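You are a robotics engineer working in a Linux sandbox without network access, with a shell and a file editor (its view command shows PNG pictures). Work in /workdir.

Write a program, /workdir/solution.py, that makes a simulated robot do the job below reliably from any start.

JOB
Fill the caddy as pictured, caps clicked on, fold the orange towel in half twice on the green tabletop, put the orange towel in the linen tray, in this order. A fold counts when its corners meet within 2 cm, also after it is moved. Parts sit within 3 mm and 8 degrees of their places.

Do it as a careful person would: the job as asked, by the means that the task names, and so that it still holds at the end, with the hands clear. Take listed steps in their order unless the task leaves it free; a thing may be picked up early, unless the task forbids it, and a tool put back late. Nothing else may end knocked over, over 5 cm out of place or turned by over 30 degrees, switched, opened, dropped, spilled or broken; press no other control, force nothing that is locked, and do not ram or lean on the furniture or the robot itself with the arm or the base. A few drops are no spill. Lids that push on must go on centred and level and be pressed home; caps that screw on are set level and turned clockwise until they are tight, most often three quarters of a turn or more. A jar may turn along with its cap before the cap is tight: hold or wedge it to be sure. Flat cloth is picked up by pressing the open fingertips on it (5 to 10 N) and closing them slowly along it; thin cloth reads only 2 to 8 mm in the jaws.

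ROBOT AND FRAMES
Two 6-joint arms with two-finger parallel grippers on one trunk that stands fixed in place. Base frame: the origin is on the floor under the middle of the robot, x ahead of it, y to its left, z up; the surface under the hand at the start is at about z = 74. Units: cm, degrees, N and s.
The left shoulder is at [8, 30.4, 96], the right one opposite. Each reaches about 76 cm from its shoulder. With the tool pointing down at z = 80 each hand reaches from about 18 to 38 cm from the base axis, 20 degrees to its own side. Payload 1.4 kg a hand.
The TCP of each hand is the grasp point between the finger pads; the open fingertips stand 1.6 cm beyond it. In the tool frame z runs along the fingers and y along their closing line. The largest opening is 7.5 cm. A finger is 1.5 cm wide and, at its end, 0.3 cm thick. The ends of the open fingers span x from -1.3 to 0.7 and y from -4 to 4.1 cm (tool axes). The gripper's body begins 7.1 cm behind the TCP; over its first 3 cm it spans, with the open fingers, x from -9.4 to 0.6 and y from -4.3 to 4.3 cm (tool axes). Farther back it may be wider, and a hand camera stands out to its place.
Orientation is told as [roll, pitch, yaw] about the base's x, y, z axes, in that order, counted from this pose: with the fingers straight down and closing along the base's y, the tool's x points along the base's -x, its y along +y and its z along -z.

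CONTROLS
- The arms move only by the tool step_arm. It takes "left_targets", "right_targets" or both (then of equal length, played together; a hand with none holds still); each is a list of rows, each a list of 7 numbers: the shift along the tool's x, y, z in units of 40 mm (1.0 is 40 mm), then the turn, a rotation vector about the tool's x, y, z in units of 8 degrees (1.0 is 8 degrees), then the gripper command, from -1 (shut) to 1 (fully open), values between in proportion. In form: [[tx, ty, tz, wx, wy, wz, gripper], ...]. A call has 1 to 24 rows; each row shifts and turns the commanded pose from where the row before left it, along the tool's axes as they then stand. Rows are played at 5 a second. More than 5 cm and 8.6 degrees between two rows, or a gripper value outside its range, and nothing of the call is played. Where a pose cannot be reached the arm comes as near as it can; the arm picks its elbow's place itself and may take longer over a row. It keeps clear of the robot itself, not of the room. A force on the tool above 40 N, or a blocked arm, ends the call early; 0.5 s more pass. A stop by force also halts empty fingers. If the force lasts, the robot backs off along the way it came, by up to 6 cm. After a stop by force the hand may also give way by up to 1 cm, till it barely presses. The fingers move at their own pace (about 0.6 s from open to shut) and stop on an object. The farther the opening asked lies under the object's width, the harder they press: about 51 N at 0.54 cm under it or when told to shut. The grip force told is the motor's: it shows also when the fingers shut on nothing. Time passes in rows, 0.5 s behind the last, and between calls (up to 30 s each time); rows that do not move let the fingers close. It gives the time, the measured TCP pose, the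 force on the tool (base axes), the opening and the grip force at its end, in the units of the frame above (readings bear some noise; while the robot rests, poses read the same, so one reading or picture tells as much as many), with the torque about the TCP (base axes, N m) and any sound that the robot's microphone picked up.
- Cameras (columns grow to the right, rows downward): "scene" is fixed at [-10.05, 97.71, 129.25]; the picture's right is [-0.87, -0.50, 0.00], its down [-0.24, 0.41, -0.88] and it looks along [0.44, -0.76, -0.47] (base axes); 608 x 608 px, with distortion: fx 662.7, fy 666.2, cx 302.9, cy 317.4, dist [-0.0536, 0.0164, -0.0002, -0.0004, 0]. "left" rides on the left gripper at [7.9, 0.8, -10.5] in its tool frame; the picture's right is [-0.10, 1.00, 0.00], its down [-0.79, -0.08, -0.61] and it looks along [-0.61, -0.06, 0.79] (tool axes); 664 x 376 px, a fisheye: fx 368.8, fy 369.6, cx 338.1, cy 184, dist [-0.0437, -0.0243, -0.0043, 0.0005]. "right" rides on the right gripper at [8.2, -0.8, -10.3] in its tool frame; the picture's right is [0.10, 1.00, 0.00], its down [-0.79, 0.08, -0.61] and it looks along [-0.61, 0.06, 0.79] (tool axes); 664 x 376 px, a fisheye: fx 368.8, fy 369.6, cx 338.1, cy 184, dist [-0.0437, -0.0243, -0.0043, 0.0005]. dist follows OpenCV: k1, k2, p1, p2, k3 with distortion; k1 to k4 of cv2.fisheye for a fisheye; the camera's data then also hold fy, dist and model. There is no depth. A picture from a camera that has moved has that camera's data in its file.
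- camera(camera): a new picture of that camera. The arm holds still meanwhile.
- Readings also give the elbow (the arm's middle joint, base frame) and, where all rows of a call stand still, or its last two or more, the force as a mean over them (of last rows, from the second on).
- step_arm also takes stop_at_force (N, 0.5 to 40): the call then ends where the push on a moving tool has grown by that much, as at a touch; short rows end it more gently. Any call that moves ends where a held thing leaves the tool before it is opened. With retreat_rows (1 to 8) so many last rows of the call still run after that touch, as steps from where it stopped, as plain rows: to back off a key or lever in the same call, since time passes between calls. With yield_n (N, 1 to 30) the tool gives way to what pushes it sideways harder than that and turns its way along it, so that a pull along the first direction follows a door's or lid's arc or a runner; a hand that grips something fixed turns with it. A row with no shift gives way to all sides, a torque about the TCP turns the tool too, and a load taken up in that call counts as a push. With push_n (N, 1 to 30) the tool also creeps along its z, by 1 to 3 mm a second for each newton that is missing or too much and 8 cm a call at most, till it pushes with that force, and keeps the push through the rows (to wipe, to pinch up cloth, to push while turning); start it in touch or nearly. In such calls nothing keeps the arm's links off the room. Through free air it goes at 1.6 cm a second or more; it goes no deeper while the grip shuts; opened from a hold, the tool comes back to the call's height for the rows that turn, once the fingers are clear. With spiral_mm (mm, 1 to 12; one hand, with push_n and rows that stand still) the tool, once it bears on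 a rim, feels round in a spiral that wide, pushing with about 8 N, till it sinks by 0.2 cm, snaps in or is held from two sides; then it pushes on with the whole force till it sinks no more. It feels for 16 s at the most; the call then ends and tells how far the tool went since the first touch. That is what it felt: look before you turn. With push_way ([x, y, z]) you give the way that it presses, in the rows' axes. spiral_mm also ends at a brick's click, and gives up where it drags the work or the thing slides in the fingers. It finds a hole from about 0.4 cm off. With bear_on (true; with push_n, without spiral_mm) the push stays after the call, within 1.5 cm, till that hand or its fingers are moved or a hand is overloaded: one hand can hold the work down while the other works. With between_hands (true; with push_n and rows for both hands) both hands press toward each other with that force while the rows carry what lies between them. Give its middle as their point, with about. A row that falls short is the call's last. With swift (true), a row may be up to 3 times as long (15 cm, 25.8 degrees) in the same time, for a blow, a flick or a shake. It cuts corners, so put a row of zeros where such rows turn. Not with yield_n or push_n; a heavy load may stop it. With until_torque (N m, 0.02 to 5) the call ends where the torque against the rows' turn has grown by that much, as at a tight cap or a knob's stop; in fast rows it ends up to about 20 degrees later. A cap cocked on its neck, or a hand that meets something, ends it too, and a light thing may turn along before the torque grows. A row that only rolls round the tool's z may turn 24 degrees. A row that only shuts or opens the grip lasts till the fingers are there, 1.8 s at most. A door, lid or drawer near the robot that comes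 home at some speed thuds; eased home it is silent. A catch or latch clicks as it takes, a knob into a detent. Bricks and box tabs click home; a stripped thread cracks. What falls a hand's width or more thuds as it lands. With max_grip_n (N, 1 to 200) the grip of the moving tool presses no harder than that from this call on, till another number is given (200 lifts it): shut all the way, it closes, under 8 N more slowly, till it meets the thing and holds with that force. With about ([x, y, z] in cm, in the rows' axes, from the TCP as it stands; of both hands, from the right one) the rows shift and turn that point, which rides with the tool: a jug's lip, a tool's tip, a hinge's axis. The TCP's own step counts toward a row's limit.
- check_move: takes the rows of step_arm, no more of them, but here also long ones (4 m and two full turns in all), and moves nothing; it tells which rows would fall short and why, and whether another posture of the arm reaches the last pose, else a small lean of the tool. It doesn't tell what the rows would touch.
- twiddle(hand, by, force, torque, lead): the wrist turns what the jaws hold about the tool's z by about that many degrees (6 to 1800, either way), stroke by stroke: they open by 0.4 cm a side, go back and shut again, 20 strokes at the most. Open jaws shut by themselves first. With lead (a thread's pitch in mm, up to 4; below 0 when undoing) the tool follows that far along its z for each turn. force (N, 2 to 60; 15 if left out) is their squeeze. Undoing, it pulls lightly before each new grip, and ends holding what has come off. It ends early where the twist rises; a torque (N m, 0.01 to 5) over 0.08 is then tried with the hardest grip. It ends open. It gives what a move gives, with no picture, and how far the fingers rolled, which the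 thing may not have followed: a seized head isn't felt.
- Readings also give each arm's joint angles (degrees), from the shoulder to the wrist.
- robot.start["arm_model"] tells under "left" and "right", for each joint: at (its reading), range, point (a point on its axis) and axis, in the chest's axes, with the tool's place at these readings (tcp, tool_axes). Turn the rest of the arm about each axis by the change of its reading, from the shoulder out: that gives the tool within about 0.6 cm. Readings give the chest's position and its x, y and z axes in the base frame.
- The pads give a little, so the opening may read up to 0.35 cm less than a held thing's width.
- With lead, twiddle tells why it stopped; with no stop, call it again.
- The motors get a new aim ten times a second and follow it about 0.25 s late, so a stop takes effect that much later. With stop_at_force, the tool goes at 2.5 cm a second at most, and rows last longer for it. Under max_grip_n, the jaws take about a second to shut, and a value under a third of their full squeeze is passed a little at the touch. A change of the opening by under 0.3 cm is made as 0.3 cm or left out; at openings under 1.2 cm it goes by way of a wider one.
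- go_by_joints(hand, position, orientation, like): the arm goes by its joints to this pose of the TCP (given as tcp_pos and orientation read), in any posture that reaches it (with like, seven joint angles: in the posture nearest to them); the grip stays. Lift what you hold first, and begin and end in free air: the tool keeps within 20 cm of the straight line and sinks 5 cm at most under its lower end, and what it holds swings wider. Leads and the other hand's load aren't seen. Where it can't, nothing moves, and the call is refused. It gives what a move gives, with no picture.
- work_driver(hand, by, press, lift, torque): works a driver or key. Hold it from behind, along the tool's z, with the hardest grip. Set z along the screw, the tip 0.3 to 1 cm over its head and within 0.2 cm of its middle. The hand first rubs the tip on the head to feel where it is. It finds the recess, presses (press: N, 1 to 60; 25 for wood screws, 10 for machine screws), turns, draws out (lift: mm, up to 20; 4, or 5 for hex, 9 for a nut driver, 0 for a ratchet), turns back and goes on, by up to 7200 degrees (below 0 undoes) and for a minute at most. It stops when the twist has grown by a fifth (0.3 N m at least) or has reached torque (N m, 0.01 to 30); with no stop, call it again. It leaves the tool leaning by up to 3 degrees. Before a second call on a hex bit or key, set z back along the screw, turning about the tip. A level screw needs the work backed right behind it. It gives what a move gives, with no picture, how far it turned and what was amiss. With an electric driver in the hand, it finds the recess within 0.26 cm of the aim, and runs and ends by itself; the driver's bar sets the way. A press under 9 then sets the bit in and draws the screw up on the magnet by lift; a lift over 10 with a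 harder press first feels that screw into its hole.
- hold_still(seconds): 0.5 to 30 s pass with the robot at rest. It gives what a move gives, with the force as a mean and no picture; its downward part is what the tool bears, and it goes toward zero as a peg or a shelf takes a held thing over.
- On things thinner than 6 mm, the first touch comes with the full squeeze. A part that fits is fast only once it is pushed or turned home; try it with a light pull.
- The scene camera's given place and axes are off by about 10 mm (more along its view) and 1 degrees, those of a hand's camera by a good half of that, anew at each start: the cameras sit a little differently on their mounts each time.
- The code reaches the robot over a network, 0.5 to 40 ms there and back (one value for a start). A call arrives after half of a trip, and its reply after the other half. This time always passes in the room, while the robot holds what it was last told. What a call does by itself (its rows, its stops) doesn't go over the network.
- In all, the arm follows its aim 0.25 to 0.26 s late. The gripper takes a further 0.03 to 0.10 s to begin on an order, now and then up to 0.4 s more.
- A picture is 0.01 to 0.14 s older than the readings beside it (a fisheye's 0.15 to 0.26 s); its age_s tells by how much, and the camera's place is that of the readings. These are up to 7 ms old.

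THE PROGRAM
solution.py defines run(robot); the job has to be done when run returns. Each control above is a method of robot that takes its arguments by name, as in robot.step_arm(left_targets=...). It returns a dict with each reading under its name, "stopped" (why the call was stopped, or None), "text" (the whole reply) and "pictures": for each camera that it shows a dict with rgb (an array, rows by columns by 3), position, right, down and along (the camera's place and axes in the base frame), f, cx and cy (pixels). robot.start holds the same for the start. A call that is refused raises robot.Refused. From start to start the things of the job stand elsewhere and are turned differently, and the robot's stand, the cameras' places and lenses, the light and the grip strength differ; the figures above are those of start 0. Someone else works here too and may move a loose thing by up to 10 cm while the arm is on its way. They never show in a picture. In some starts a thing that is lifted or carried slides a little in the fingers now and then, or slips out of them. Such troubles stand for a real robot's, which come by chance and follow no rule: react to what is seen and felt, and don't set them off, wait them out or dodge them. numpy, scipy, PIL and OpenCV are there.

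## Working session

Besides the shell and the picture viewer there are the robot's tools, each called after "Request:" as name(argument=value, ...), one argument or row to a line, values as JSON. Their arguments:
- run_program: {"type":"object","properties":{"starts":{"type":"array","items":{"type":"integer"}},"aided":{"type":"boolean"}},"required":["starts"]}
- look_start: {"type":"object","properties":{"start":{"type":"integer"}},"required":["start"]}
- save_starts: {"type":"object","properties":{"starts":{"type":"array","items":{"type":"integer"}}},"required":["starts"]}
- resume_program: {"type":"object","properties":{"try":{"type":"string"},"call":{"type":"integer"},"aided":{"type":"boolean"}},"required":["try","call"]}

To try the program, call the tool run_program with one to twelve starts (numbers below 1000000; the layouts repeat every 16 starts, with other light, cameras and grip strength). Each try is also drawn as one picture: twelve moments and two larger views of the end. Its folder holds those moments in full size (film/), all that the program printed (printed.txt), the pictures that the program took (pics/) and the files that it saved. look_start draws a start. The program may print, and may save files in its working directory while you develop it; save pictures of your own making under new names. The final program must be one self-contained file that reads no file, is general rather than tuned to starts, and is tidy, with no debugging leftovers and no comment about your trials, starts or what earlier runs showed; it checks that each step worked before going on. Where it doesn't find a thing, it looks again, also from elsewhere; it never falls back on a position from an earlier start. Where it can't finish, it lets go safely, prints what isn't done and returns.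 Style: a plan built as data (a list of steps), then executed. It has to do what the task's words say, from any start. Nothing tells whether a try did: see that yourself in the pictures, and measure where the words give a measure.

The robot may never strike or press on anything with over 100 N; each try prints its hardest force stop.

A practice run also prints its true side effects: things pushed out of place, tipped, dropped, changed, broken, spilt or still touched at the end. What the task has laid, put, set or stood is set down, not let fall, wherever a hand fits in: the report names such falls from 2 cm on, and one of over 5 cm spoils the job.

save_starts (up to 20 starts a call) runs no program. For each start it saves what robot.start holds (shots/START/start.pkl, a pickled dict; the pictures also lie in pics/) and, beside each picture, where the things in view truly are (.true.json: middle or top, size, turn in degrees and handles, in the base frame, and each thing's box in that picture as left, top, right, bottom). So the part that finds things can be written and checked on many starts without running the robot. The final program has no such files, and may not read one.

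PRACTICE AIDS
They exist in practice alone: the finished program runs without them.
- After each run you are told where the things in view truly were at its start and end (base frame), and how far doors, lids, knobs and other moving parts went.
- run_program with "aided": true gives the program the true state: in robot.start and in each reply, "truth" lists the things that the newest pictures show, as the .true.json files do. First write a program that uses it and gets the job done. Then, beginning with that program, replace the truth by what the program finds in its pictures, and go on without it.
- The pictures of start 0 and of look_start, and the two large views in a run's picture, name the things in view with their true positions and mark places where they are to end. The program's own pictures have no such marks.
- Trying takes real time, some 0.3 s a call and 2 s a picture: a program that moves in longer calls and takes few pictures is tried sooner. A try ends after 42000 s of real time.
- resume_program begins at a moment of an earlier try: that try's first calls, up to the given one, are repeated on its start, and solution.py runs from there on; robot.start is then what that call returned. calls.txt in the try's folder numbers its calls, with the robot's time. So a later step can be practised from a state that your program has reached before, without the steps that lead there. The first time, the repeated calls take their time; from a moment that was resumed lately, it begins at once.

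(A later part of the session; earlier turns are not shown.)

```bash
cd /workdir && cat runs/014_*/printed.txt | cut -c1-200
```

```text
  [7] blue bottle
  [10] took 3.64 [4.14 3.05] [  0.09 -30.32  10.57] [ -0.   -30.    -0.07] [-0.16  0.02 -0.17]
  [14] peck (0, 0) [ 0.28 -0.15  3.08] [-0.38  0.07  0.62] seen [0.02 0.06 0.68] 1.3 [-1.5 -0.3  0.9]
  [14] down [-0.33  0.05  0.11]
  [15] check [-0.26  0.06  0.14] 1.1
  [15] TRUE rel [3.2 7.2 4.2] 0 caddy [59.9 31.5 75.7]
  [15] green bottle
green bottle: it does not show where it was
green bottle: it does not show where it was
green bottle: it does not show where it was
green bottle: it does not show where it was
green bottle: it does not show where it was
green bottle: it does not show where it was
TROUBLE the green bottle would not go into its place
  [26] pink bottle
  [29] took 3.64 [4.14 1.66] [  0.47 -29.55 -21.24] [  0.   -30.     0.11] [-0.2  -0.01 -0.01]
  [33] peck (0, 0) [0.07 0.02 3.01] [-0.39  0.03  0.59] seen [-0.11 -0.11  0.54] 1.6 [-7.4  0.9 -2. ]
  [33] down [ 0.12 -0.23 -0.27]
  [34] check [-0.35 -0.04  0.2 ] 0.6
  [34] TRUE rel [ 3.4 -5.2  4.2] 0 caddy [59.8 31.5 75.7]
  [34] blue cap
blue cap: it has been moved
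  [39] took 2.62 [2.77 6.77] [  0.5  -35.43  18.54] [  0.   -35.    -0.12] [-0.06  0.04  0.06]
  [43] peck (0, 0) [0.03 0.04 1.59] [0.75 0.2  1.24] seen [0.75 0.2  1.23] 2.1 [5.8 1.  7.7]
  [45] peck (0, 0.12) [0.   0.23 1.11] [1.06 0.09 1.13] seen [1.05 0.09 1.14] 2.2 [5.4 0.7 5.3]
  [47] peck (0, -0.12) [-0.07 -0.24  1.35] [1.13 0.02 1.16] seen [1.08 0.03 1.18] 2.5 [6.1 1.5 2.9]
  [49] peck (0.25, 0) [ 0.24 -0.05  1.14] [1.03 0.05 1.18] seen [1.03 0.05 1.18] 2.1 [5.  1.2 5.8]
  [51] peck (-0.25, 0) [-0.43 -0.35  1.45] [0.12 0.15 0.7 ] seen [0.12 0.15 0.7 ] 1.7 [4.6 0.3 0.6]
  [53] peck (0, 0.25) [-0.37  0.12  0.94] [0.04 0.24 0.17] seen [0.04 0.24 0.17] 0.6 [-0.8 -0.8  3.7]
  [53] press 8 [-0.34  0.19 -0.08] [-6.8 -0.8  7.3] 
  [53] REPLY t 223.3 {'heard': 'snap'} None
  [53] press 16 [-0.62  0.09 -0.49] [-2.4 -0.8 13.5] 
  [53] press 24 [-0.88 -0.04 -0.75] [-3.4 -0.4 23.3] 
  [53] press 31 [-1.15 -0.01 -1.53] [ 3.8 -0.1 28. ] 
  [53] press 37 [-1.28 -0.07 -1.68] [-4.6 -0.9 30.9] 
  [54] check [ 0.02  0.02 -0.02] 0.4
  [54] TRUE rel [0. 0. 5.] 0 caddy [59.9 31.5 75.7]
  [54] green cap
  [57] took 2.62 [3.59 7.46] [ -0.3  -25.22  10.42] [  0.   -25.    -0.08] [0.07 0.19 0.02]
  [61] peck (0, 0) [-0.09  0.06  1.66] [ 0.28  0.07 -0.04] seen [ 0.3   0.03 -0.02] 0.5 [0.3 0.2 2.4]
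  [61] press 8 [ 0.22  0.15 -0.16] [-1.7  0.  11.2] 
  [61] press 16 [ 0.03  0.16 -0.35] [-1.   0.  11.2] 
  [61] REPLY t 262.9 {'heard': 'snap'} None
  [61] press 24 [-0.15  0.02 -0.49] [ 1.5 -0.1 18.9] 
  [61] press 31 [-0.63 -0.03 -1.11] [ 0.4  0.9 24.2] 
  [61] press 37 [-0.7  -0.06 -1.16] [ 1.4  1.4 30.1] 
  [62] check [ 0.16  0.   -0.13] 0.6
  [62] TRUE rel [0. 0. 5.] 0 caddy [59.9 31.5 75.7]
  [62] pink cap
  [65] took 2.58 [3.44 3.07] [  0.28 -34.49  19.82] [ -0.   -35.    -0.04] [-0.27  0.14 -0.07]
  [69] peck (0, 0) [ 0.01 -0.01  1.27] [ 0.47 -0.1   0.13] seen [ 0.47 -0.09  0.13] 1.1 [ 4.1 -0.3  4.3]
  [69] press 8 [-0.06 -0.03 -0.27] [4.5 0.3 9. ] 
  [69] REPLY t 298.7 {'heard': 'snap'} None
  [69] press 16 [-0.27  0.03 -0.46] [-4.5  0.7 15.4] 
  [69] press 24 [-0.65  0.01 -0.94] [-2.7  1.  21.2] 
  [69] press 31 [-0.91  0.06 -1.59] [ 3.2 -0.4 28.7] 
  [69] REPLY t 303.2 {'stops so far': 1, 'stopped in row 4 (left hand)': 'the arm was blocked; the commanded pose is now the measured one'} stopped in row 4 (left hand): the arm was blocked; the comma
  [69] REPLY t 303.9 {'stops so far': 1} None
pink cap: stopped in row 4 (left hand): the arm was blocked; the commanded pose is now the measured one
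  [69] REPLY t 308.2 {'stops so far': 1} None
  [69] REPLY t 313.6 {'stops so far': 1} None
  [69] REPLY t 315.1 {'stops so far': 1} None
  [69] REPLY t 316.1 {'stops so far': '2, the hardest at 120 N', 'stopped in row 2 (left hand)': 'the force on the tool passed its limit at 120 N (the readings are from after the stop); the commanded 
  [69] REPLY t 317.2 {'stops so far': '2, the hardest at 120 N'} None
  [69] REPLY t 318.6 {'stops so far': '2, the hardest at 120 N'} None
  [69] REPLY t 322.0 {'stops so far': '2, the hardest at 120 N'} None
pink cap: it does not show where it was
  [70] REPLY t 323.4 {'stops so far': '2, the hardest at 120 N'} None
  [70] REPLY t 324.1 {'stops so far': '2, the hardest at 120 N'} None
  [70] REPLY t 327.1 {'stops so far': '2, the hardest at 120 N'} None
  [71] REPLY t 329.8 {'stops so far': '2, the hardest at 120 N'} None
  [72] REPLY t 333.0 {'stops so far': '2, the hardest at 120 N'} None
  [73] REPLY t 336.9 {'stops so far': '2, the hardest at 120 N'} None
  [74] REPLY t 342.5 {'stops so far': '2, the hardest at 120 N'} None
  [74] REPLY t 343.4 {'stops so far': '2, the hardest at 120 N'} None
  [75] REPLY t 349.1 {'stops so far': '2, the hardest at 120 N'} None
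  [75] REPLY t 350.7 {'stops so far': '2, the hardest at 120 N'} None
  [76] REPLY t 354.9 {'stops so far': '2, the hardest at 120 N'} None
  [77] REPLY t 358.7 {'stops so far': '2, the hardest at 120 N'} None
  [78] REPLY t 363.0 {'stops so far': '2, the hardest at 120 N'} None
TROUBLE the left hand cannot reach [30. 46. 98.]
  [79] soap
  [79] REPLY t 366.7 {'stops so far': '2, the hardest at 120 N'} None
  [80] REPLY t 369.8 {'stops so far': '2, the hardest at 120 N'} None
  [81] REPLY t 371.9 {'stops so far': '2, the hardest at 120 N'} None
  [82] REPLY t 374.1 {'stops so far': '2, the hardest at 120 N'} None
  [82] REPLY t 376.1 {'stops so far': '2, the hardest at 120 N'} None
  [82] REPLY t 382.0 {'stops so far': '2, the hardest at 120 N'} None
  [82] took 0.03 [3.05 0.4 ] [ -1.3  -23.22  48.88] [  0.   -20.    -0.56] [ 1.85  1.06 -0.37]
soap: the fingers missed it
  [82] REPLY t 383.3 {'stops so far': '2, the hardest at 120 N'} None
  [82] REPLY t 385.1 {'stops so far': '2, the hardest at 120 N'} None
  [82] REPLY t 388.0 {'stops so far': '2, the hardest at 120 N'} None
soap: it has been moved
  [83] REPLY t 389.6 {'stops so far': '2, the hardest at 120 N'} None
  [83] REPLY t 390.3 {'stops so far': '2, the hardest at 120 N'} None
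  [83] REPLY t 393.0 {'stops so far': '2, the hardest at 120 N'} None
  [84] REPLY t 395.9 {'stops so far': '2, the hardest at 120 N'} None
  [85] REPLY t 398.2 {'stops so far': '2, the hardest at 120 N'} None
  [86] REPLY t 400.5 {'stops so far': '2, the hardest at 120 N'} None
  [86] REPLY t 402.0 {'stops so far': '2, the hardest at 120 N'} None
  [86] REPLY t 408.0 {'stops so far': '2, the hardest at 120 N'} None
  [86] took 0.0 [3.02 0.4 ] [ -2.48 -22.91  67.64] [  0.   -20.    -0.52] [ 1.7  1.7 -0.3]
soap: the fingers missed it
  [86] REPLY t 409.3 {'stops so far': '2, the hardest at 120 N'} None
  [86] REPLY t 411.0 {'stops so far': '2, the hardest at 120 N'} None
  [86] REPLY t 415.4 {'stops so far': '2, the hardest at 120 N'} None
soap: it has been moved
  [87] REPLY t 416.9 {'stops so far': '2, the hardest at 120 N'} None
  [87] REPLY t 417.6 {'stops so far': '2, the hardest at 120 N'} None
  [87] REPLY t 422.5 {'stops so far': '2, the hardest at 120 N'} None
  [88] REPLY t 425.4 {'stops so far': '2, the hardest at 120 N'} None
  [89] REPLY t 427.5 {'stops so far': '2, the hardest at 120 N'} None
  [90] REPLY t 430.3 {'stops so far': '2, the hardest at 120 N'} None
  [90] REPLY t 431.7 {'stops so far': '2, the hardest at 120 N'} None
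  [90] REPLY t 434.9 {'stops so far': '2, the hardest at 120 N'} None
  [90] took 4.93 [2.75 0.4 ] [ -1.01 -22.05  81.37] [ -0.   -20.    -0.53] [ 0.62  0.38 -1.06]
  [90] REPLY t 436.4 {'stops so far': '2, the hardest at 120 N'} None
  [91] REPLY t 441.9 {'stops so far': '2, the hardest at 120 N'} None
  [92] REPLY t 444.5 {'stops so far': '2, the hardest at 120 N'} None
  [93] REPLY t 446.2 {'stops so far': '2, the hardest at 120 N'} None
  [93] REPLY t 449.1 {'stops so far': '2, the hardest at 120 N'} None
  [94] peck (0, 0) [1.94 0.07 4.03] [2.46 1.55 3.22] seen [2.38 1.56 3.18] 5.5 [-9.3 -0.9  2.1]
  [94] REPLY t 450.8 {'stops so far': '2, the hardest at 120 N'} None
  [94] REPLY t 453.0 {'stops so far': '2, the hardest at 120 N'} None
  [95] REPLY t 454.9 {'stops so far': '2, the hardest at 120 N'} None
  [95] REPLY t 457.9 {'stops so far': '2, the hardest at 120 N'} None
  [96] peck (0, 0.12) [1.03 0.02 3.09] [1.91 1.61 2.97] seen [1.92 1.6  2.91] 5.5 [-4.1  0.2  3.8]
  [96] REPLY t 459.4 {'stops so far': '2, the hardest at 120 N'} None
  [96] REPLY t 461.4 {'stops so far': '2, the hardest at 120 N'} None
  [97] REPLY t 463.3 {'stops so far': '2, the hardest at 120 N'} None
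  [97] REPLY t 466.2 {'stops so far': '2, the hardest at 120 N'} None
  [98] peck (0, -0.12) [ 0.89 -0.15  2.11] [2.04 1.51 2.88] seen [2.02 1.51 2.83] 5.3 [-7.1 -0.8  2.7]
  [98] REPLY t 467.9 {'stops so far': '2, the hardest at 120 N'} None
  [98] REPLY t 469.9 {'stops so far': '2, the hardest at 120 N'} None
  [99] REPLY t 471.8 {'stops so far': '2, the hardest at 120 N'} None
  [99] REPLY t 474.7 {'stops so far': '2, the hardest at 120 N'} None
  [100] peck (0.25, 0) [1.17 0.05 2.04] [1.89 1.77 2.7 ] seen [1.88 1.79 2.66] 5.1 [-10.3  -1.5   2.9]
  [100] REPLY t 476.3 {'stops so far': '2, the hardest at 120 N'} None
  [100] REPLY t 478.4 {'stops so far': '2, the hardest at 120 N'} None
  [101] REPLY t 480.1 {'stops so far': '2, the hardest at 120 N'} None
  [101] REPLY t 483.0 {'stops so far': '2, the hardest at 120 N'} None
  [102] peck (-0.25, 0) [ 0.45 -0.03  2.14] [1.23 2.22 2.41] seen [1.2  2.23 2.38] 5.0 [-8.3 -0.2  2.3]
  [102] REPLY t 484.9 {'stops so far': '2, the hardest at 120 N'} None
  [102] REPLY t 487.0 {'stops so far': '2, the hardest at 120 N'} None
  [103] REPLY t 488.7 {'stops so far': '2, the hardest at 120 N'} None
  [103] REPLY t 491.7 {'stops so far': '2, the hardest at 120 N'} None
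  [104] peck (0, 0.25) [ 0.85 -0.02  2.17] [1.38 2.   2.44] seen [1.33 2.   2.42] 4.0 [-9.4 -0.7  4.1]
  [104] REPLY t 493.2 {'stops so far': '2, the hardest at 120 N'} None
  [104] REPLY t 495.1 {'stops so far': '2, the hardest at 120 N'} None
  [105] REPLY t 496.6 {'stops so far': '2, the hardest at 120 N'} None
  [105] REPLY t 499.5 {'stops so far': '2, the hardest at 120 N'} None
  [106] peck (0, -0.25) [ 0.5  -0.38  2.13] [1.12 1.13 2.26] seen [1.09 1.13 2.23] 3.4 [-10.1  -1.7   3.4]
  [106] REPLY t 501.1 {'stops so far': '2, the hardest at 120 N'} None
soap: it does not go in
  [106] REPLY t 506.4 {'stops so far': '2, the hardest at 120 N'} None
  [106] REPLY t 507.1 {'stops so far': '2, the hardest at 120 N'} None
  [106] REPLY t 508.2 {'stops so far': '2, the hardest at 120 N'} None
  [106] REPLY t 509.8 {'stops so far': '2, the hardest at 120 N'} None
  [106] REPLY t 510.7 {'stops so far': '2, the hardest at 120 N'} None
  [106] REPLY t 512.0 {'stops so far': '2, the hardest at 120 N'} None
  [106] REPLY t 515.4 {'stops so far': '2, the hardest at 120 N'} None
  [107] REPLY t 519.7 {'stops so far': '2, the hardest at 120 N'} None
  [108] REPLY t 524.4 {'stops so far': '2, the hardest at 120 N'} None
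  [109] REPLY t 530.1 {'stops so far': '2, the hardest at 120 N'} None
  [109] REPLY t 533.0 {'stops so far': '2, the hardest at 120 N'} None
  [109] REPLY t 538.4 {'stops so far': '2, the hardest at 120 N'} None
  [109] REPLY t 541.3 {'stops so far': '2, the hardest at 120 N'} None
  [109] REPLY t 546.2 {'stops so far': '2, the hardest at 120 N'} None
  [109] took 0.0 [2.15 1.44] [ -2.58 -12.15  25.94] [ -8.   -15.    89.45] [ 1.62 -6.98 -0.67]
soap: the fingers missed it
  [109] REPLY t 547.5 {'stops so far': '2, the hardest at 120 N'} None
  [109] REPLY t 549.3 {'stops so far': '2, the hardest at 120 N'} None
TROUBLE the soap would not go into its place
  [109] brush
  [109] REPLY t 553.3 {'stops so far': '2, the hardest at 120 N'} None
  [110] REPLY t 554.4 {'stops so far': '2, the hardest at 120 N'} None
brush: it does not show where it was
  [111] REPLY t 555.6 {'stops so far': '2, the hardest at 120 N'} None
  [111] REPLY t 556.9 {'stops so far': '2, the hardest at 120 N'} None
  [111] REPLY t 558.5 {'stops so far': '2, the hardest at 120 N'} None
brush: it does not show where it was
  [112] REPLY t 559.6 {'stops so far': '2, the hardest at 120 N'} None
  [112] REPLY t 561.2 {'stops so far': '2, the hardest at 120 N'} None
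brush: it does not show where it was
  [113] REPLY t 562.4 {'stops so far': '2, the hardest at 120 N'} None
  [113] REPLY t 564.0 {'stops so far': '2, the hardest at 120 N'} None
brush: it does not show where it was
  [114] REPLY t 565.2 {'stops so far': '2, the hardest at 120 N'} None
  [114] REPLY t 566.8 {'stops so far': '2, the hardest at 120 N'} None
brush: it does not show where it was
  [115] REPLY t 568.0 {'stops so far': '2, the hardest at 120 N'} None
  [115] REPLY t 569.6 {'stops so far': '2, the hardest at 120 N'} None
brush: it does not show where it was
  [116] REPLY t 570.8 {'stops so far': '2, the hardest at 120 N'} None
TROUBLE the brush would not go into its place
  [116] mug
  [116] REPLY t 572.7 {'stops so far': '2, the hardest at 120 N'} None
mug: it does not show where it was
  [117] REPLY t 573.9 {'stops so far': '2, the hardest at 120 N'} None
Traceback (most recent call last):
  File "solution.py", line 1454, in run
    try: F.fill(seat);note('TRUE rel',tru(seat.thing)-tru(seat.base),TRUTH.get(NAMES[seat.thing],{}).get('tilt'),'caddy',tru('caddy'))
         ~~~~~~^^^^^^
  File "solution.py", line 1238, in fill
    self.take(tried)
    ~~~~~~~~~^^^^^^^
  File "solution.py", line 1258, in take
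    rig.travel(arm, vantage(scene, arm, apply(planned, (0, 0, thing.height / 2)), CRUISE, pitch, yaw), CRUISE, WIDEST)
    ~~~~~~~~~~^^^^^^^^^^^^^^^^^^^^^^^^^^^^^^^^^^^^^^^^^^^^^^^^^^^^^^^^^^^^^^^^^^^^^^^^^^^^^^^^^^^^^^^^^^^^^^^^^^^^^^^^
  File "solution.py", line 412, in travel
    self.play({arm: path}, opening, rest=rest)
    ~~~~~~~~~^^^^^^^^^^^^^^^^^^^^^^^^^^^^^^^^^
  File "solution.py", line 374, in play
    reply = self.robot.step_arm(**{f"{arm.name}_targets": rows[arm][first:first + 24] for arm in paths}, **options)
Refused: row 1 steps farther than a row can; nothing moved

During handling of the above exception, another exception occurred:

Traceback (most recent call last):
  File "solution.py", line 1456, in run
    finally: dump()
             ~~~~^^
  File "solution.py", line 1443, in dump
    def dump(): pickle.dump(SNAPS,open('snaps.pkl','wb'))
                ~~~~~~~~~~~^^^^^^^^^^^^^^^^^^^^^^^^^^^^^^
_pickle.PicklingError: Can't pickle <class '<run_path>.Kinematics'>: import of module '<run_path>' failed
Traceback (most recent call last):
  File "solution.py", line 1451, in run
    F.survey()
    ~~~~~~~~^^
  File "solution.py", line 1223, in survey
    self.rig.travel(self.arm, station(*place), 95.0, WIDEST)
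    ~~~~~~~~~~~~~~~^^^^^^^^^^^^^^^^^^^^^^^^^^^^^^^^^^^^^^^^^
  File "solution.py", line 409, in travel
    path += arm.swing(over, path[-1] if path else None)
            ~~~~~~~~~^^^^^^^^^^^^^^^^^^^^^^^^^^^^^^^^^^
  File "solution.py", line 281, in swing
    raise Trouble(f"the {self.name} hand cannot reach {T[:3, 3].round(1)}")
<run_path>.Trouble: the left hand cannot reach [30. 46. 98.]

During handling of the above exception, another exception occurred:

Traceback (most recent call last):
  File "solution.py", line 1456, in run
    finally: dump()
             ~~~~^^
  File "solution.py", line 1443, in dump
    def dump(): pickle.dump(SNAPS,open('snaps.pkl','wb'))
                ~~~~~~~~~~~^^^^^^^^^^^^^^^^^^^^^^^^^^^^^^
_pickle.PicklingError: Can't pickle <class '<run_path>.Kinematics'>: import of module '<run_path>' failed
```

```bash
cd /workdir && wc -l src/*.py dev/*.py && cat src/10_geometry.py src/20_arm.py
```

```text
   128 src/10_geometry.py
   296 src/20_arm.py
   305 src/30_vision.py
   100 src/35_things.py
   213 src/40_scene.py
   133 src/50_reach.py
   219 src/60_parts.py
    12 dev/a1.py
    14 dev/a10.py
    16 dev/a11.py
    13 dev/a12.py
    19 dev/a13.py
    11 dev/a14.py
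    17 dev/a15.py
    19 dev/a16.py
    14 dev/a17.py
    21 dev/a18.py
    24 dev/a19.py
    18 dev/a2.py
     8 dev/a20.py
    21 dev/a21.py
    12 dev/a22.py
    14 dev/a23.py
    14 dev/a24.py
    19 dev/a3.py
    24 dev/a4.py
     8 dev/a5.py
    15 dev/a6.py
    35 dev/a7.py
    10 dev/a8.py
     9 dev/a9.py
    13 dev/b1.py
    18 dev/b2.py
    25 dev/b3.py
    16 dev/b4.py
    71 dev/base0.py
    38 dev/dbg.py
    24 dev/e1.py
    13 dev/e10.py
    11 dev/e11.py
    28 dev/e2.py
    35 dev/e3.py
    14 dev/e4.py
    26 dev/e5.py
    36 dev/e6.py
    21 dev/e7.py
    25 dev/e8.py
    23 dev/e9.py
    16 dev/mont.py
    10 dev/reach.py
    65 dev/rig0.py
    79 dev/sfm.py
    44 dev/vt.py
  2432 total
import copy
import functools
import itertools
import math
from collections import namedtuple

import cv2
import numpy as np
from scipy import ndimage
from scipy.optimize import lsq_linear
from scipy.spatial import ConvexHull
from scipy.spatial.transform import Rotation

TABLE_Z = 74.0
UP = np.array([0.0, 0.0, 1.0])
HANDS = ("left", "right")
TOOL_DOWN = np.diag([-1.0, 1.0, -1.0])


class Trouble(Exception):
    """A step did not work out."""


class Stopped(Trouble):
    """The robot ended a move early."""


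# ---------------------------------------------------------------- geometry

def vec(*values):
    return np.array(values, float)


def unit(v):
    return v / np.maximum(np.linalg.norm(v, axis=-1, keepdims=True), 1e-9)


def norm(v):
    return float(np.linalg.norm(v))


def cross(a, b):
    return a[..., [1, 2, 0]] * b[..., [2, 0, 1]] - a[..., [2, 0, 1]] * b[..., [1, 2, 0]]


def squared(R):
    return Rotation.from_matrix(R).as_matrix()


def rot(rotvec):
    return cv2.Rodrigues(np.asarray(rotvec, float))[0]


def rotvec(R):
    return Rotation.from_matrix(R).as_rotvec()


def wrap(angle, period=360.0):
    return (angle + period / 2) % period - period / 2


def bearing(v):
    return math.degrees(math.atan2(v[1], v[0]))


def heading(degrees):
    return vec(math.cos(math.radians(degrees)), math.sin(math.radians(degrees)), 0.0)


def turn_z(degrees):
    return rot(UP * math.radians(degrees))


def tool_axes(roll=0.0, pitch=0.0, yaw=0.0):
    return Rotation.from_euler("xyz", [roll, pitch, yaw], degrees=True).as_matrix() @ TOOL_DOWN


def tool_angles(R):
    return Rotation.from_matrix(R @ TOOL_DOWN.T).as_euler("xyz", degrees=True)


def pose(position=(0, 0, 0), R=None):
    T = np.eye(4)
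    T[:3, 3] = position
    if R is not None:
        T[:3, :3] = R
    return T


def inverse(T):
    return pose(-T[:3, :3].T @ T[:3, 3], T[:3, :3].T)


def apply(T, points):
    return np.asarray(points, float) @ T[:3, :3].T + T[:3, 3]


def shifted(T, shift):
    return pose(T[:3, 3] + shift, T[:3, :3])


def nudged(T, step):
    """T after a shift and a turn about its origin, both in the outer frame."""
    return pose(T[:3, 3] + step[:3], rot(step[3:]) @ T[:3, :3])


def difference(A, B):
    """The step that takes pose B to pose A."""
    return np.r_[A[:3, 3] - B[:3, 3], rotvec(A[:3, :3] @ B[:3, :3].T)]


def blend(A, B, share):
    return nudged(A, share * difference(B, A))


def steps_between(A, B, step):
    gap = difference(B, A)
    return max(1, math.ceil(norm(gap[:3]) / step), math.ceil(math.degrees(norm(gap[3:])) / min(6.5, 3 * step)))


def camera_pose(picture):
    return pose(picture["position"], squared(np.array([picture["right"], picture["down"], picture["along"]]).T))


def tilt_of(T):
    return math.degrees(math.acos(np.clip(T[2, 2], -1, 1)))



# ---------------------------------------------------------------- arms

WIDEST = 7.5
PAD = vec(-0.12, 0.0, 0.9)


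class Kinematics:
    """One arm's joints as the robot describes them."""

    JOINTS = [0, 1, 3, 4, 5, 6]

    def __init__(self, model, chest):
        self.zero = np.array(model["at"])[self.JOINTS]
        self.limits = np.array(model["range"])[self.JOINTS]
        self.points = np.array(model["point"])[self.JOINTS] + chest
        self.axes = unit(np.array(model["axis"])[self.JOINTS])
        self.tool = pose(np.array(model["tcp"]) + chest, squared(np.array(model["tool_axes"]).T))

    def chain(self, q):
        """The tool's pose, and each joint's point and axis."""
        R, t = np.eye(3), np.zeros(3)
        points, axes = np.empty((6, 3)), np.empty((6, 3))
        for i in range(6):
            points[i], axes[i] = R @ self.points[i] + t, R @ self.axes[i]
            R = R @ rot(self.axes[i] * math.radians(q[i] - self.zero[i]))
            t = points[i] - R @ self.points[i]
        return pose(t, R) @ self.tool, points, axes

    def forward(self, q):
        return self.chain(q)[0]

    def levers(self, q, point):
        """How a point riding with the tool moves, in cm for each radian of each joint."""
        T, points, axes = self.chain(q)
        return cross(axes, apply(T, point) - points).T

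    def weight_torques(self, q):
        """Roughly what the arm's own weight puts on each joint, in N m."""
        T, points, axes = self.chain(q)
        middles = np.array([points[0], (points[1] + points[2]) / 2, (points[2] + points[3]) / 2,
                            (points[3] + points[4]) / 2, points[5], apply(T, (-4, 0, -9))])
        weights = np.triu(np.tile(vec(0, 12, 10, 4.5, 4, 7), (6, 1)))
        arms = weights @ middles - weights.sum(axis=1, keepdims=True) * points
        return np.einsum("ij,ij->i", cross(arms, -UP), axes) / 100

    def solve(self, T, near, margin=0.0):
        """Joint angles for a tool pose, or None where it is out of reach."""
        low, high = self.limits[:, 0] + margin, self.limits[:, 1] - margin
        low[2] = max(low[2], 12 + 3 * margin)
        q = np.clip(np.array(near, float), low, high)
        for _ in range(30):
            now, points, axes = self.chain(q)
            miss = np.r_[T[:3, 3] - now[:3, 3], 20 * cv2.Rodrigues(T[:3, :3] @ now[:3, :3].T)[0].ravel()]
            if norm(miss) < 0.004:
                return q
            J = np.vstack([cross(axes, now[:3, 3] - points).T, 20 * axes.T])
            step = np.degrees(np.linalg.solve(J.T @ J + 0.3 * np.eye(6), J.T @ miss))
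            moved = np.clip(q + step * min(1.0, 30 / np.abs(step).max()), low, high)
            if np.abs(moved - q).max() < 1e-3 + 0.05 * min(np.abs(step).max(), 30):
                break
            q = moved
        return None


class Arm:
    """An arm's readings and commands, and how its true pose differs from them.

    errors holds the camera's slip on its mount (6), the joints' offsets (6), their flex under
    weight (3) and further offsets that hold only near the present posture (6).
    """

    ERRORS = np.r_[np.zeros(12), 0.04, 0.06, 0.45, np.zeros(6)]
    SPREADS = vec(0.6, 0.5, 0.6, 0.6, 0.6, 0.6, 0.7, 1.2, 1.2, 2.2, 2.2, 2.2, 0.06, 0.1, 0.25,
                  0.15, 0.15, 0.2, 0.4, 0.4, 0.4)
    SLACK = vec(0.14, 0.08, 0.05, 0, 0.03, 0)
    STIFFNESS = vec(80, 80, 80, 10.5, 10.5, 10.5)
    WORTH_TURNING = vec(0.5, 1.3, 0.9, 0.5, 0.12, 1.5)

    def __init__(self, name, start):
        self.name, self.side = name, 1 if name == "left" else -1
        self.kin = Kinematics(start["arm_model"][name], vec(*start["chest position"]))
        self.errors = self.ERRORS.copy()
        self.lag = np.outer([-1, 0, 1], [0.2, 0.8, 0.55, 0.45, 0.3, 0.35])
        self.read(start)
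        self.mount = inverse(self.kin.forward(self.q)) @ camera_pose(start["pictures"][name])
        self.opening, self.travelled = WIDEST, 0.0
        self.restart(self.q)

    def restart(self, aim):
        self.aim, self.goal = aim.copy(), aim.copy()
        self.way, self.lead, self.push = np.zeros(6, int), np.zeros(6), np.zeros(3)

    def read(self, reply):
        coarse = np.array(reply[f"{self.name}_joint angles"])[Kinematics.JOINTS]
        told = pose(reply[f"{self.name}_tcp_pos"], tool_axes(*reply[f"{self.name}_orientation"]))
        fine = self.kin.solve(told, coarse, -5)
        self.q = coarse if fine is None else fine
        self.width, self.force = reply[f"{self.name}_width"], vec(*reply[f"{self.name}_force"])

    def bend(self, q, errors):
        return errors[6:12] + errors[15:] + np.r_[0, errors[12:15], errors[14], 0] * self.kin.weight_torques(q)

    def pose_at(self, q, errors=None):
        return self.kin.forward(q + self.bend(q, self.errors if errors is None else errors))

    def pose(self, errors=None):
        """Where the tool truly is."""
        return self.pose_at(self.here, errors)

    @property
    def here(self):
        return self.q - self.SLACK * self.way

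    def camera(self, errors=None):
        errors = self.errors if errors is None else errors
        return self.pose(errors) @ nudged(np.eye(4), np.r_[errors[:3], np.radians(errors[3:6])]) @ self.mount

    def joints_for(self, T, near=None, margin=0.0):
        """The readings at which the tool is truly at T, or None."""
        if near is None:
            turn = -bearing(T[:3, 3] - self.kin.points[0])
            near = vec(turn, 20, 85, 65, 90, wrap(turn + bearing(-T[:3, 0])))
        true = self.kin.solve(T, near, -5)
        if true is None:
            return None
        q = true - self.bend(true - self.bend(true, self.errors), self.errors)
        inside = (q >= self.kin.limits[:, 0] + margin).all() and (q <= self.kin.limits[:, 1] - margin).all()
        return q if inside and q[2] >= 12 + 4 * margin else None

    def reaches(self, *poses, margin=2.5):
        return all(self.joints_for(T, margin=margin) is not None for T in poses)

    def along(self, poses, start=None):
        """Joint angles for a run of poses."""
        path = [self.here if start is None else start]
        for T in poses:
            path.append(self.joints_for(T, path[-1], -1.5))
            if path[-1] is None:
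                raise Trouble(f"the {self.name} hand cannot reach {T[:3, 3].round(1)}")
        return path[1:]

    def line(self, T, step=3.0, start=None):
        """A straight path to T, from here or from the end of another path."""
        first = self.pose() if start is None else self.pose_at(start)
        count = steps_between(first, T, step)
        return self.along([blend(first, T, (i + 1) / count) for i in range(count)], start)

    def swing(self, T, start=None):
        """A path to T on which all joints turn evenly."""
        start = self.here if start is None else start
        end = self.joints_for(T)
        if end is None:
            raise Trouble(f"the {self.name} hand cannot reach {T[:3, 3].round(1)}")
        count = max(steps_between(self.pose_at(start), T, 3.6), math.ceil(np.abs(end - start).max() / 9))
        return [start + (end - start) * (i + 1) / count for i in range(count)]

    def creep(self, T, point, step):
        """A short path that brings a point of the tool to its place at T.

        A joint that turns back jumps, so none does for a small gain: the tool leans a little instead.
        """
        start, goal = self.here, self.along([T])[0]
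        need = goal - start
        held = (need * self.way < 0) & (np.abs(need) < self.WORTH_TURNING)
        low, high = np.where(held & (self.way > 0), -1e-4, -60.0), np.where(held & (self.way < 0), 1e-4, 60.0)
        _, _, axes = self.kin.chain(goal)
        J = np.vstack([self.kin.levers(goal, point) * [[1], [1], [0.6]], 3.0 * axes.T])
        change = lsq_linear(J, J @ need, (low, high)).x
        change[(change * self.way < 0) & (np.abs(change) < 0.12)] = 0
        count = steps_between(self.pose(), T, step)
        return [start + change * (i + 1) / count for i in range(count)]

    def aims(self, path, push):
        """Where to aim the joints along a path: ahead by their friction, and by their spring for a push."""
        aims, before, aim = [], self.here, self.aim
        for q, pushing in zip(path, np.linspace(self.push, push, len(path) + 1)[1:]):
            moving = np.abs(q - before) > 0.025
            way = np.where(moving, np.sign(q - before), self.way).astype(int)
            self.lead = np.where(way == self.way, self.lead, self.lag[way + 1, range(6)])
            spring = np.degrees(pushing @ self.kin.levers(q, PAD) / 100 / self.STIFFNESS)
            wanted = q + self.SLACK * way + self.lead + spring
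            aim = wanted if pushing.any() or self.push.any() else np.where(moving, wanted, aim)
            aims.append(np.clip(aim, self.kin.limits[:, 0] + 0.3, self.kin.limits[:, 1] - 0.3))
            self.way, self.push, self.goal, before = way, pushing, q, np.where(moving, q, before)
        return aims

    def row(self, aim, opening):
        step = difference(inverse(self.kin.forward(self.aim)) @ self.kin.forward(aim), np.eye(4))
        self.aim, self.opening = aim, opening
        return np.r_[step[:3] / 4, np.degrees(step[3:]) / 8, np.clip(2 * opening / WIDEST - 1, -1, 1)].tolist()

    def learn_lag(self, moved):
        """Note how far each joint has stayed behind its aim."""
        seen, usual = self.aim - self.q, self.lag[self.way + 1, range(6)]
        self.lead = np.clip(seen, usual - 0.9, usual + 0.9)
        for joint in np.flatnonzero((np.abs(moved) > 1.5) & (self.way != 0)):
            self.lag[self.way[joint] + 1, joint] += 0.12 * (self.lead[joint] - usual[joint])


class Rig:
    """Moves the robot."""

    def __init__(self, robot):
        self.robot, self.heard = robot, ""
        self.arms = self.left, self.right = [Arm(name, robot.start) for name in HANDS]

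    def take(self, reply):
        self.heard += " ".join(str(value) for key, value in reply.items() if "sound" in key)
        for arm in self.arms:
            before = arm.q
            arm.read(reply)
            arm.travelled += norm(arm.q - before)

    def settle(self, arm, rise=0.0):
        """Give the arm a known aim again: where it stands, or just above."""
        for lift in (rise, 0.0, 1.0, 3.0):
            T = shifted(arm.kin.forward(arm.q), lift * UP)
            aim = arm.kin.solve(T, arm.q, 0.3)
            if aim is None:
                continue
            try:
                self.take(self.robot.go_by_joints(hand=arm.name, position=T[:3, 3].tolist(),
                                                  orientation=tool_angles(T[:3, :3]).tolist()))
            except self.robot.Refused:
                continue
            return arm.restart(aim)
        arm.restart(arm.q)

    def play(self, paths, opening=None, push=(0, 0, 0), rest=0, **options):
        """Run the arms along their paths, while the jaws go to an opening and the push grows to a force."""
        count = max(len(path) for path in paths.values())
        began = {arm: arm.q for arm in paths}
        plans = {}
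        for arm, path in paths.items():
            aims = arm.aims(list(path) + [path[-1]] * (count - len(path)), vec(*push))
            openings = np.linspace(arm.opening, arm.opening if opening is None else opening, count + 1)[1:]
            plans[arm] = list(zip(aims, openings))
        rows = {arm: [] for arm in paths}
        for i in range(count + rest):
            steps = {arm: (arm.aim, *plan[min(i, count - 1)]) for arm, plan in plans.items()}
            gaps = [difference(arm.kin.forward(aim), arm.kin.forward(old)) for arm, (old, aim, _) in steps.items()]
            parts = max(1, *(math.ceil(max(norm(gap[:3]) / 4.6, math.degrees(norm(gap[3:])) / 8.0)) for gap in gaps))
            for arm, (old, aim, width) in steps.items():
                rows[arm] += [arm.row(old + (aim - old) * (k + 1) / parts, width) for k in range(parts)]
        for first in range(0, len(rows[arm]), 24):
            reply = self.robot.step_arm(**{f"{arm.name}_targets": rows[arm][first:first + 24] for arm in paths}, **options)
            self.take(reply)
            if reply["stopped"]:
                for arm in paths:
                    self.settle(arm)
                raise Stopped(reply["stopped"])
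        for arm in paths:
            if not arm.push.any():
                arm.learn_lag(arm.q - began[arm])

    def move(self, arm, T, step=3.0, **options):
        self.play({arm: arm.line(T, step)}, **options)

    def set_jaws(self, arms, opening, rows=1, rest=1, **options):
        """Open or shut the jaws with the aims left as they are."""
        targets = {f"{arm.name}_targets": [arm.row(arm.aim, width) for width in
                                           [*np.linspace(arm.opening, opening, rows + 1)[1:], *[opening] * rest]]
                   for arm in arms}
        self.take(self.robot.step_arm(**targets, **options))

    def creep(self, arm, T, point=PAD, step=0.4, **options):
        self.play({arm: arm.creep(T, point, step)}, **options)

    def trim(self, arm, T, point=PAD, within=0.1, tries=2):
        """Work off what friction has left of the way to T."""
        for _ in range(tries):
            if norm((apply(T, point) - apply(arm.pose(), point)) * (1, 1, 0.4)) > within:
                self.creep(arm, T, point)

    def travel(self, arm, T, level=90.0, opening=None, rest=2):
        """Go to T with the TCP no lower than the level on the way across."""
        now, path = arm.pose(), []
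        if now[2, 3] < level - 0.5:
            path = arm.line(self.raised(arm, now, level))
        over = self.raised(arm, T, level)
        path += arm.swing(over, path[-1] if path else None)
        if over[2, 3] > T[2, 3]:
            path += arm.line(T, 2.5, path[-1])
        self.play({arm: path}, opening, rest=rest)

    @staticmethod
    def raised(arm, T, level):
        """A pose that the arm reaches straight above T, drawn in and leant if need be."""
        high = shifted(T, max(0.0, level - T[2, 3]) * UP)
        outward = unit((T[:3, 3] - arm.kin.points[0]) * (1, 1, 0))
        for lean in range(0, 40, 4):
            leant = nudged(high, np.r_[0, 0, 0, math.radians(lean) * cross(outward, UP)])
            if arm.reaches(leant, margin=0.5):
                return leant
        return high
```

```bash
cd /workdir && cat dev/build.sh dev/dbg.py dev/e11.py
```

```text
#!/bin/bash
# dev/build.sh [dev files...] : src + extras -> solution.py
cd /workdir
python3 - "$@" <<'P'
import sys,glob
fs=sorted(glob.glob('src/*.py'))+sys.argv[1:]
open('solution.py','w').write('\n\n\n'.join(open(f).read().strip('\n') for f in fs)+'\n')
compile(open('solution.py').read(),'solution.py','exec')
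P
import time,pickle
np.set_printoptions(suppress=True,linewidth=250,precision=2)
NAMES={'caddy':'shower caddy','blue bottle':'shampoo bottle','green bottle':'shower gel bottle','pink bottle':'conditioner bottle','mug':'tooth mug','blue cap':'blue bottle cap','green cap':'green bottle cap','pink cap':'pink bottle cap','soap':'guest soap','brush':'small nail brush','coin holder':'token holder','coin':'shower coin'}
TRUTH={};SNAPS=[];KEYS=set()
def note(*a): print('  [%d]'%(len(SNAPS)-1),*a)
def snapshot(sc):
    return dict(mean=sc.mean.copy(),cov=sc.cov.copy(),arms={a.name:{k:copy.deepcopy(v) for k,v in vars(a).items() if k not in('errors','index')} for a in sc.rig.arms},
        things={n:(t.holder.name if t.holder else None,t.offset,t.placed) for n,t in sc.things.items()})
_look=Scene.look
def _look2(self,arm):
    rb=self.rig.robot;snap=snapshot(self);snap['arm']=arm.name
    class P:
        def camera(s,camera):
            p=rb.camera(camera=camera);snap['truth']=p.get('truth',[]);snap['pic']={k:v for k,v in p['pictures'][camera].items() if k!='rgb'};return p
    self.rig.robot=P()
    try: v=_look(self,arm)
    finally: self.rig.robot=rb
    for t in snap['truth']: TRUTH[t['name']]=t
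    v.number=len(SNAPS);SNAPS.append(snap);cv2.imwrite('r%03d.png'%v.number,v.rgb[...,::-1].astype(np.uint8));return v
Scene.look=_look2
_update=Scene.update
def _update2(self,view,wanted=None):
    seen=_update(self,view,wanted)
    im=np.ascontiguousarray(view.rgb[...,::-1].astype(np.uint8))
    for t in self.things.values():
        if t.found:
            for x in outline(view,t.shape,t.pose(),self.around(view,t))[1]: cv2.circle(im,tuple(np.rint(x*16).astype(int)),10,(0,0,255) if t in seen else (255,255,0),-1,cv2.LINE_AA,4)
    cv2.imwrite('o%03d.jpg'%view.number,im[::-1,::-1])
    return seen
Scene.update=_update2
_take=Rig.take
def _take2(self,reply):
    new=[k for k in reply if not k.startswith(('left','right','chest')) and k not in('stopped','text','t','pictures','truth')]
    if new or reply.get('stopped'): note('REPLY t',reply.get('t'),{k:reply[k] for k in new},reply.get('stopped'))
    _take(self,reply)
Rig.take=_take2
def tru(n): return np.array(TRUTH[NAMES[n]]['centre']) if NAMES[n] in TRUTH else np.zeros(3)
def dump(): pickle.dump(SNAPS,open('snaps.pkl','wb'))
def run(robot):
    rig=Rig(robot);sc=Scene(rig);F=Filler(rig,sc);arm=rig.left
    try:
        for a in rig.arms: rig.settle(a)
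        rig.travel(rig.right,station(*PARK['right']),95)
        F.survey()
        for seat in SEATS:
            note(seat.thing)
            try: F.fill(seat);note('TRUE rel',tru(seat.thing)-tru(seat.base),TRUTH.get(NAMES[seat.thing],{}).get('tilt'),'caddy',tru('caddy'))
            except Trouble as e: print('TROUBLE',e)
    finally: dump()
```

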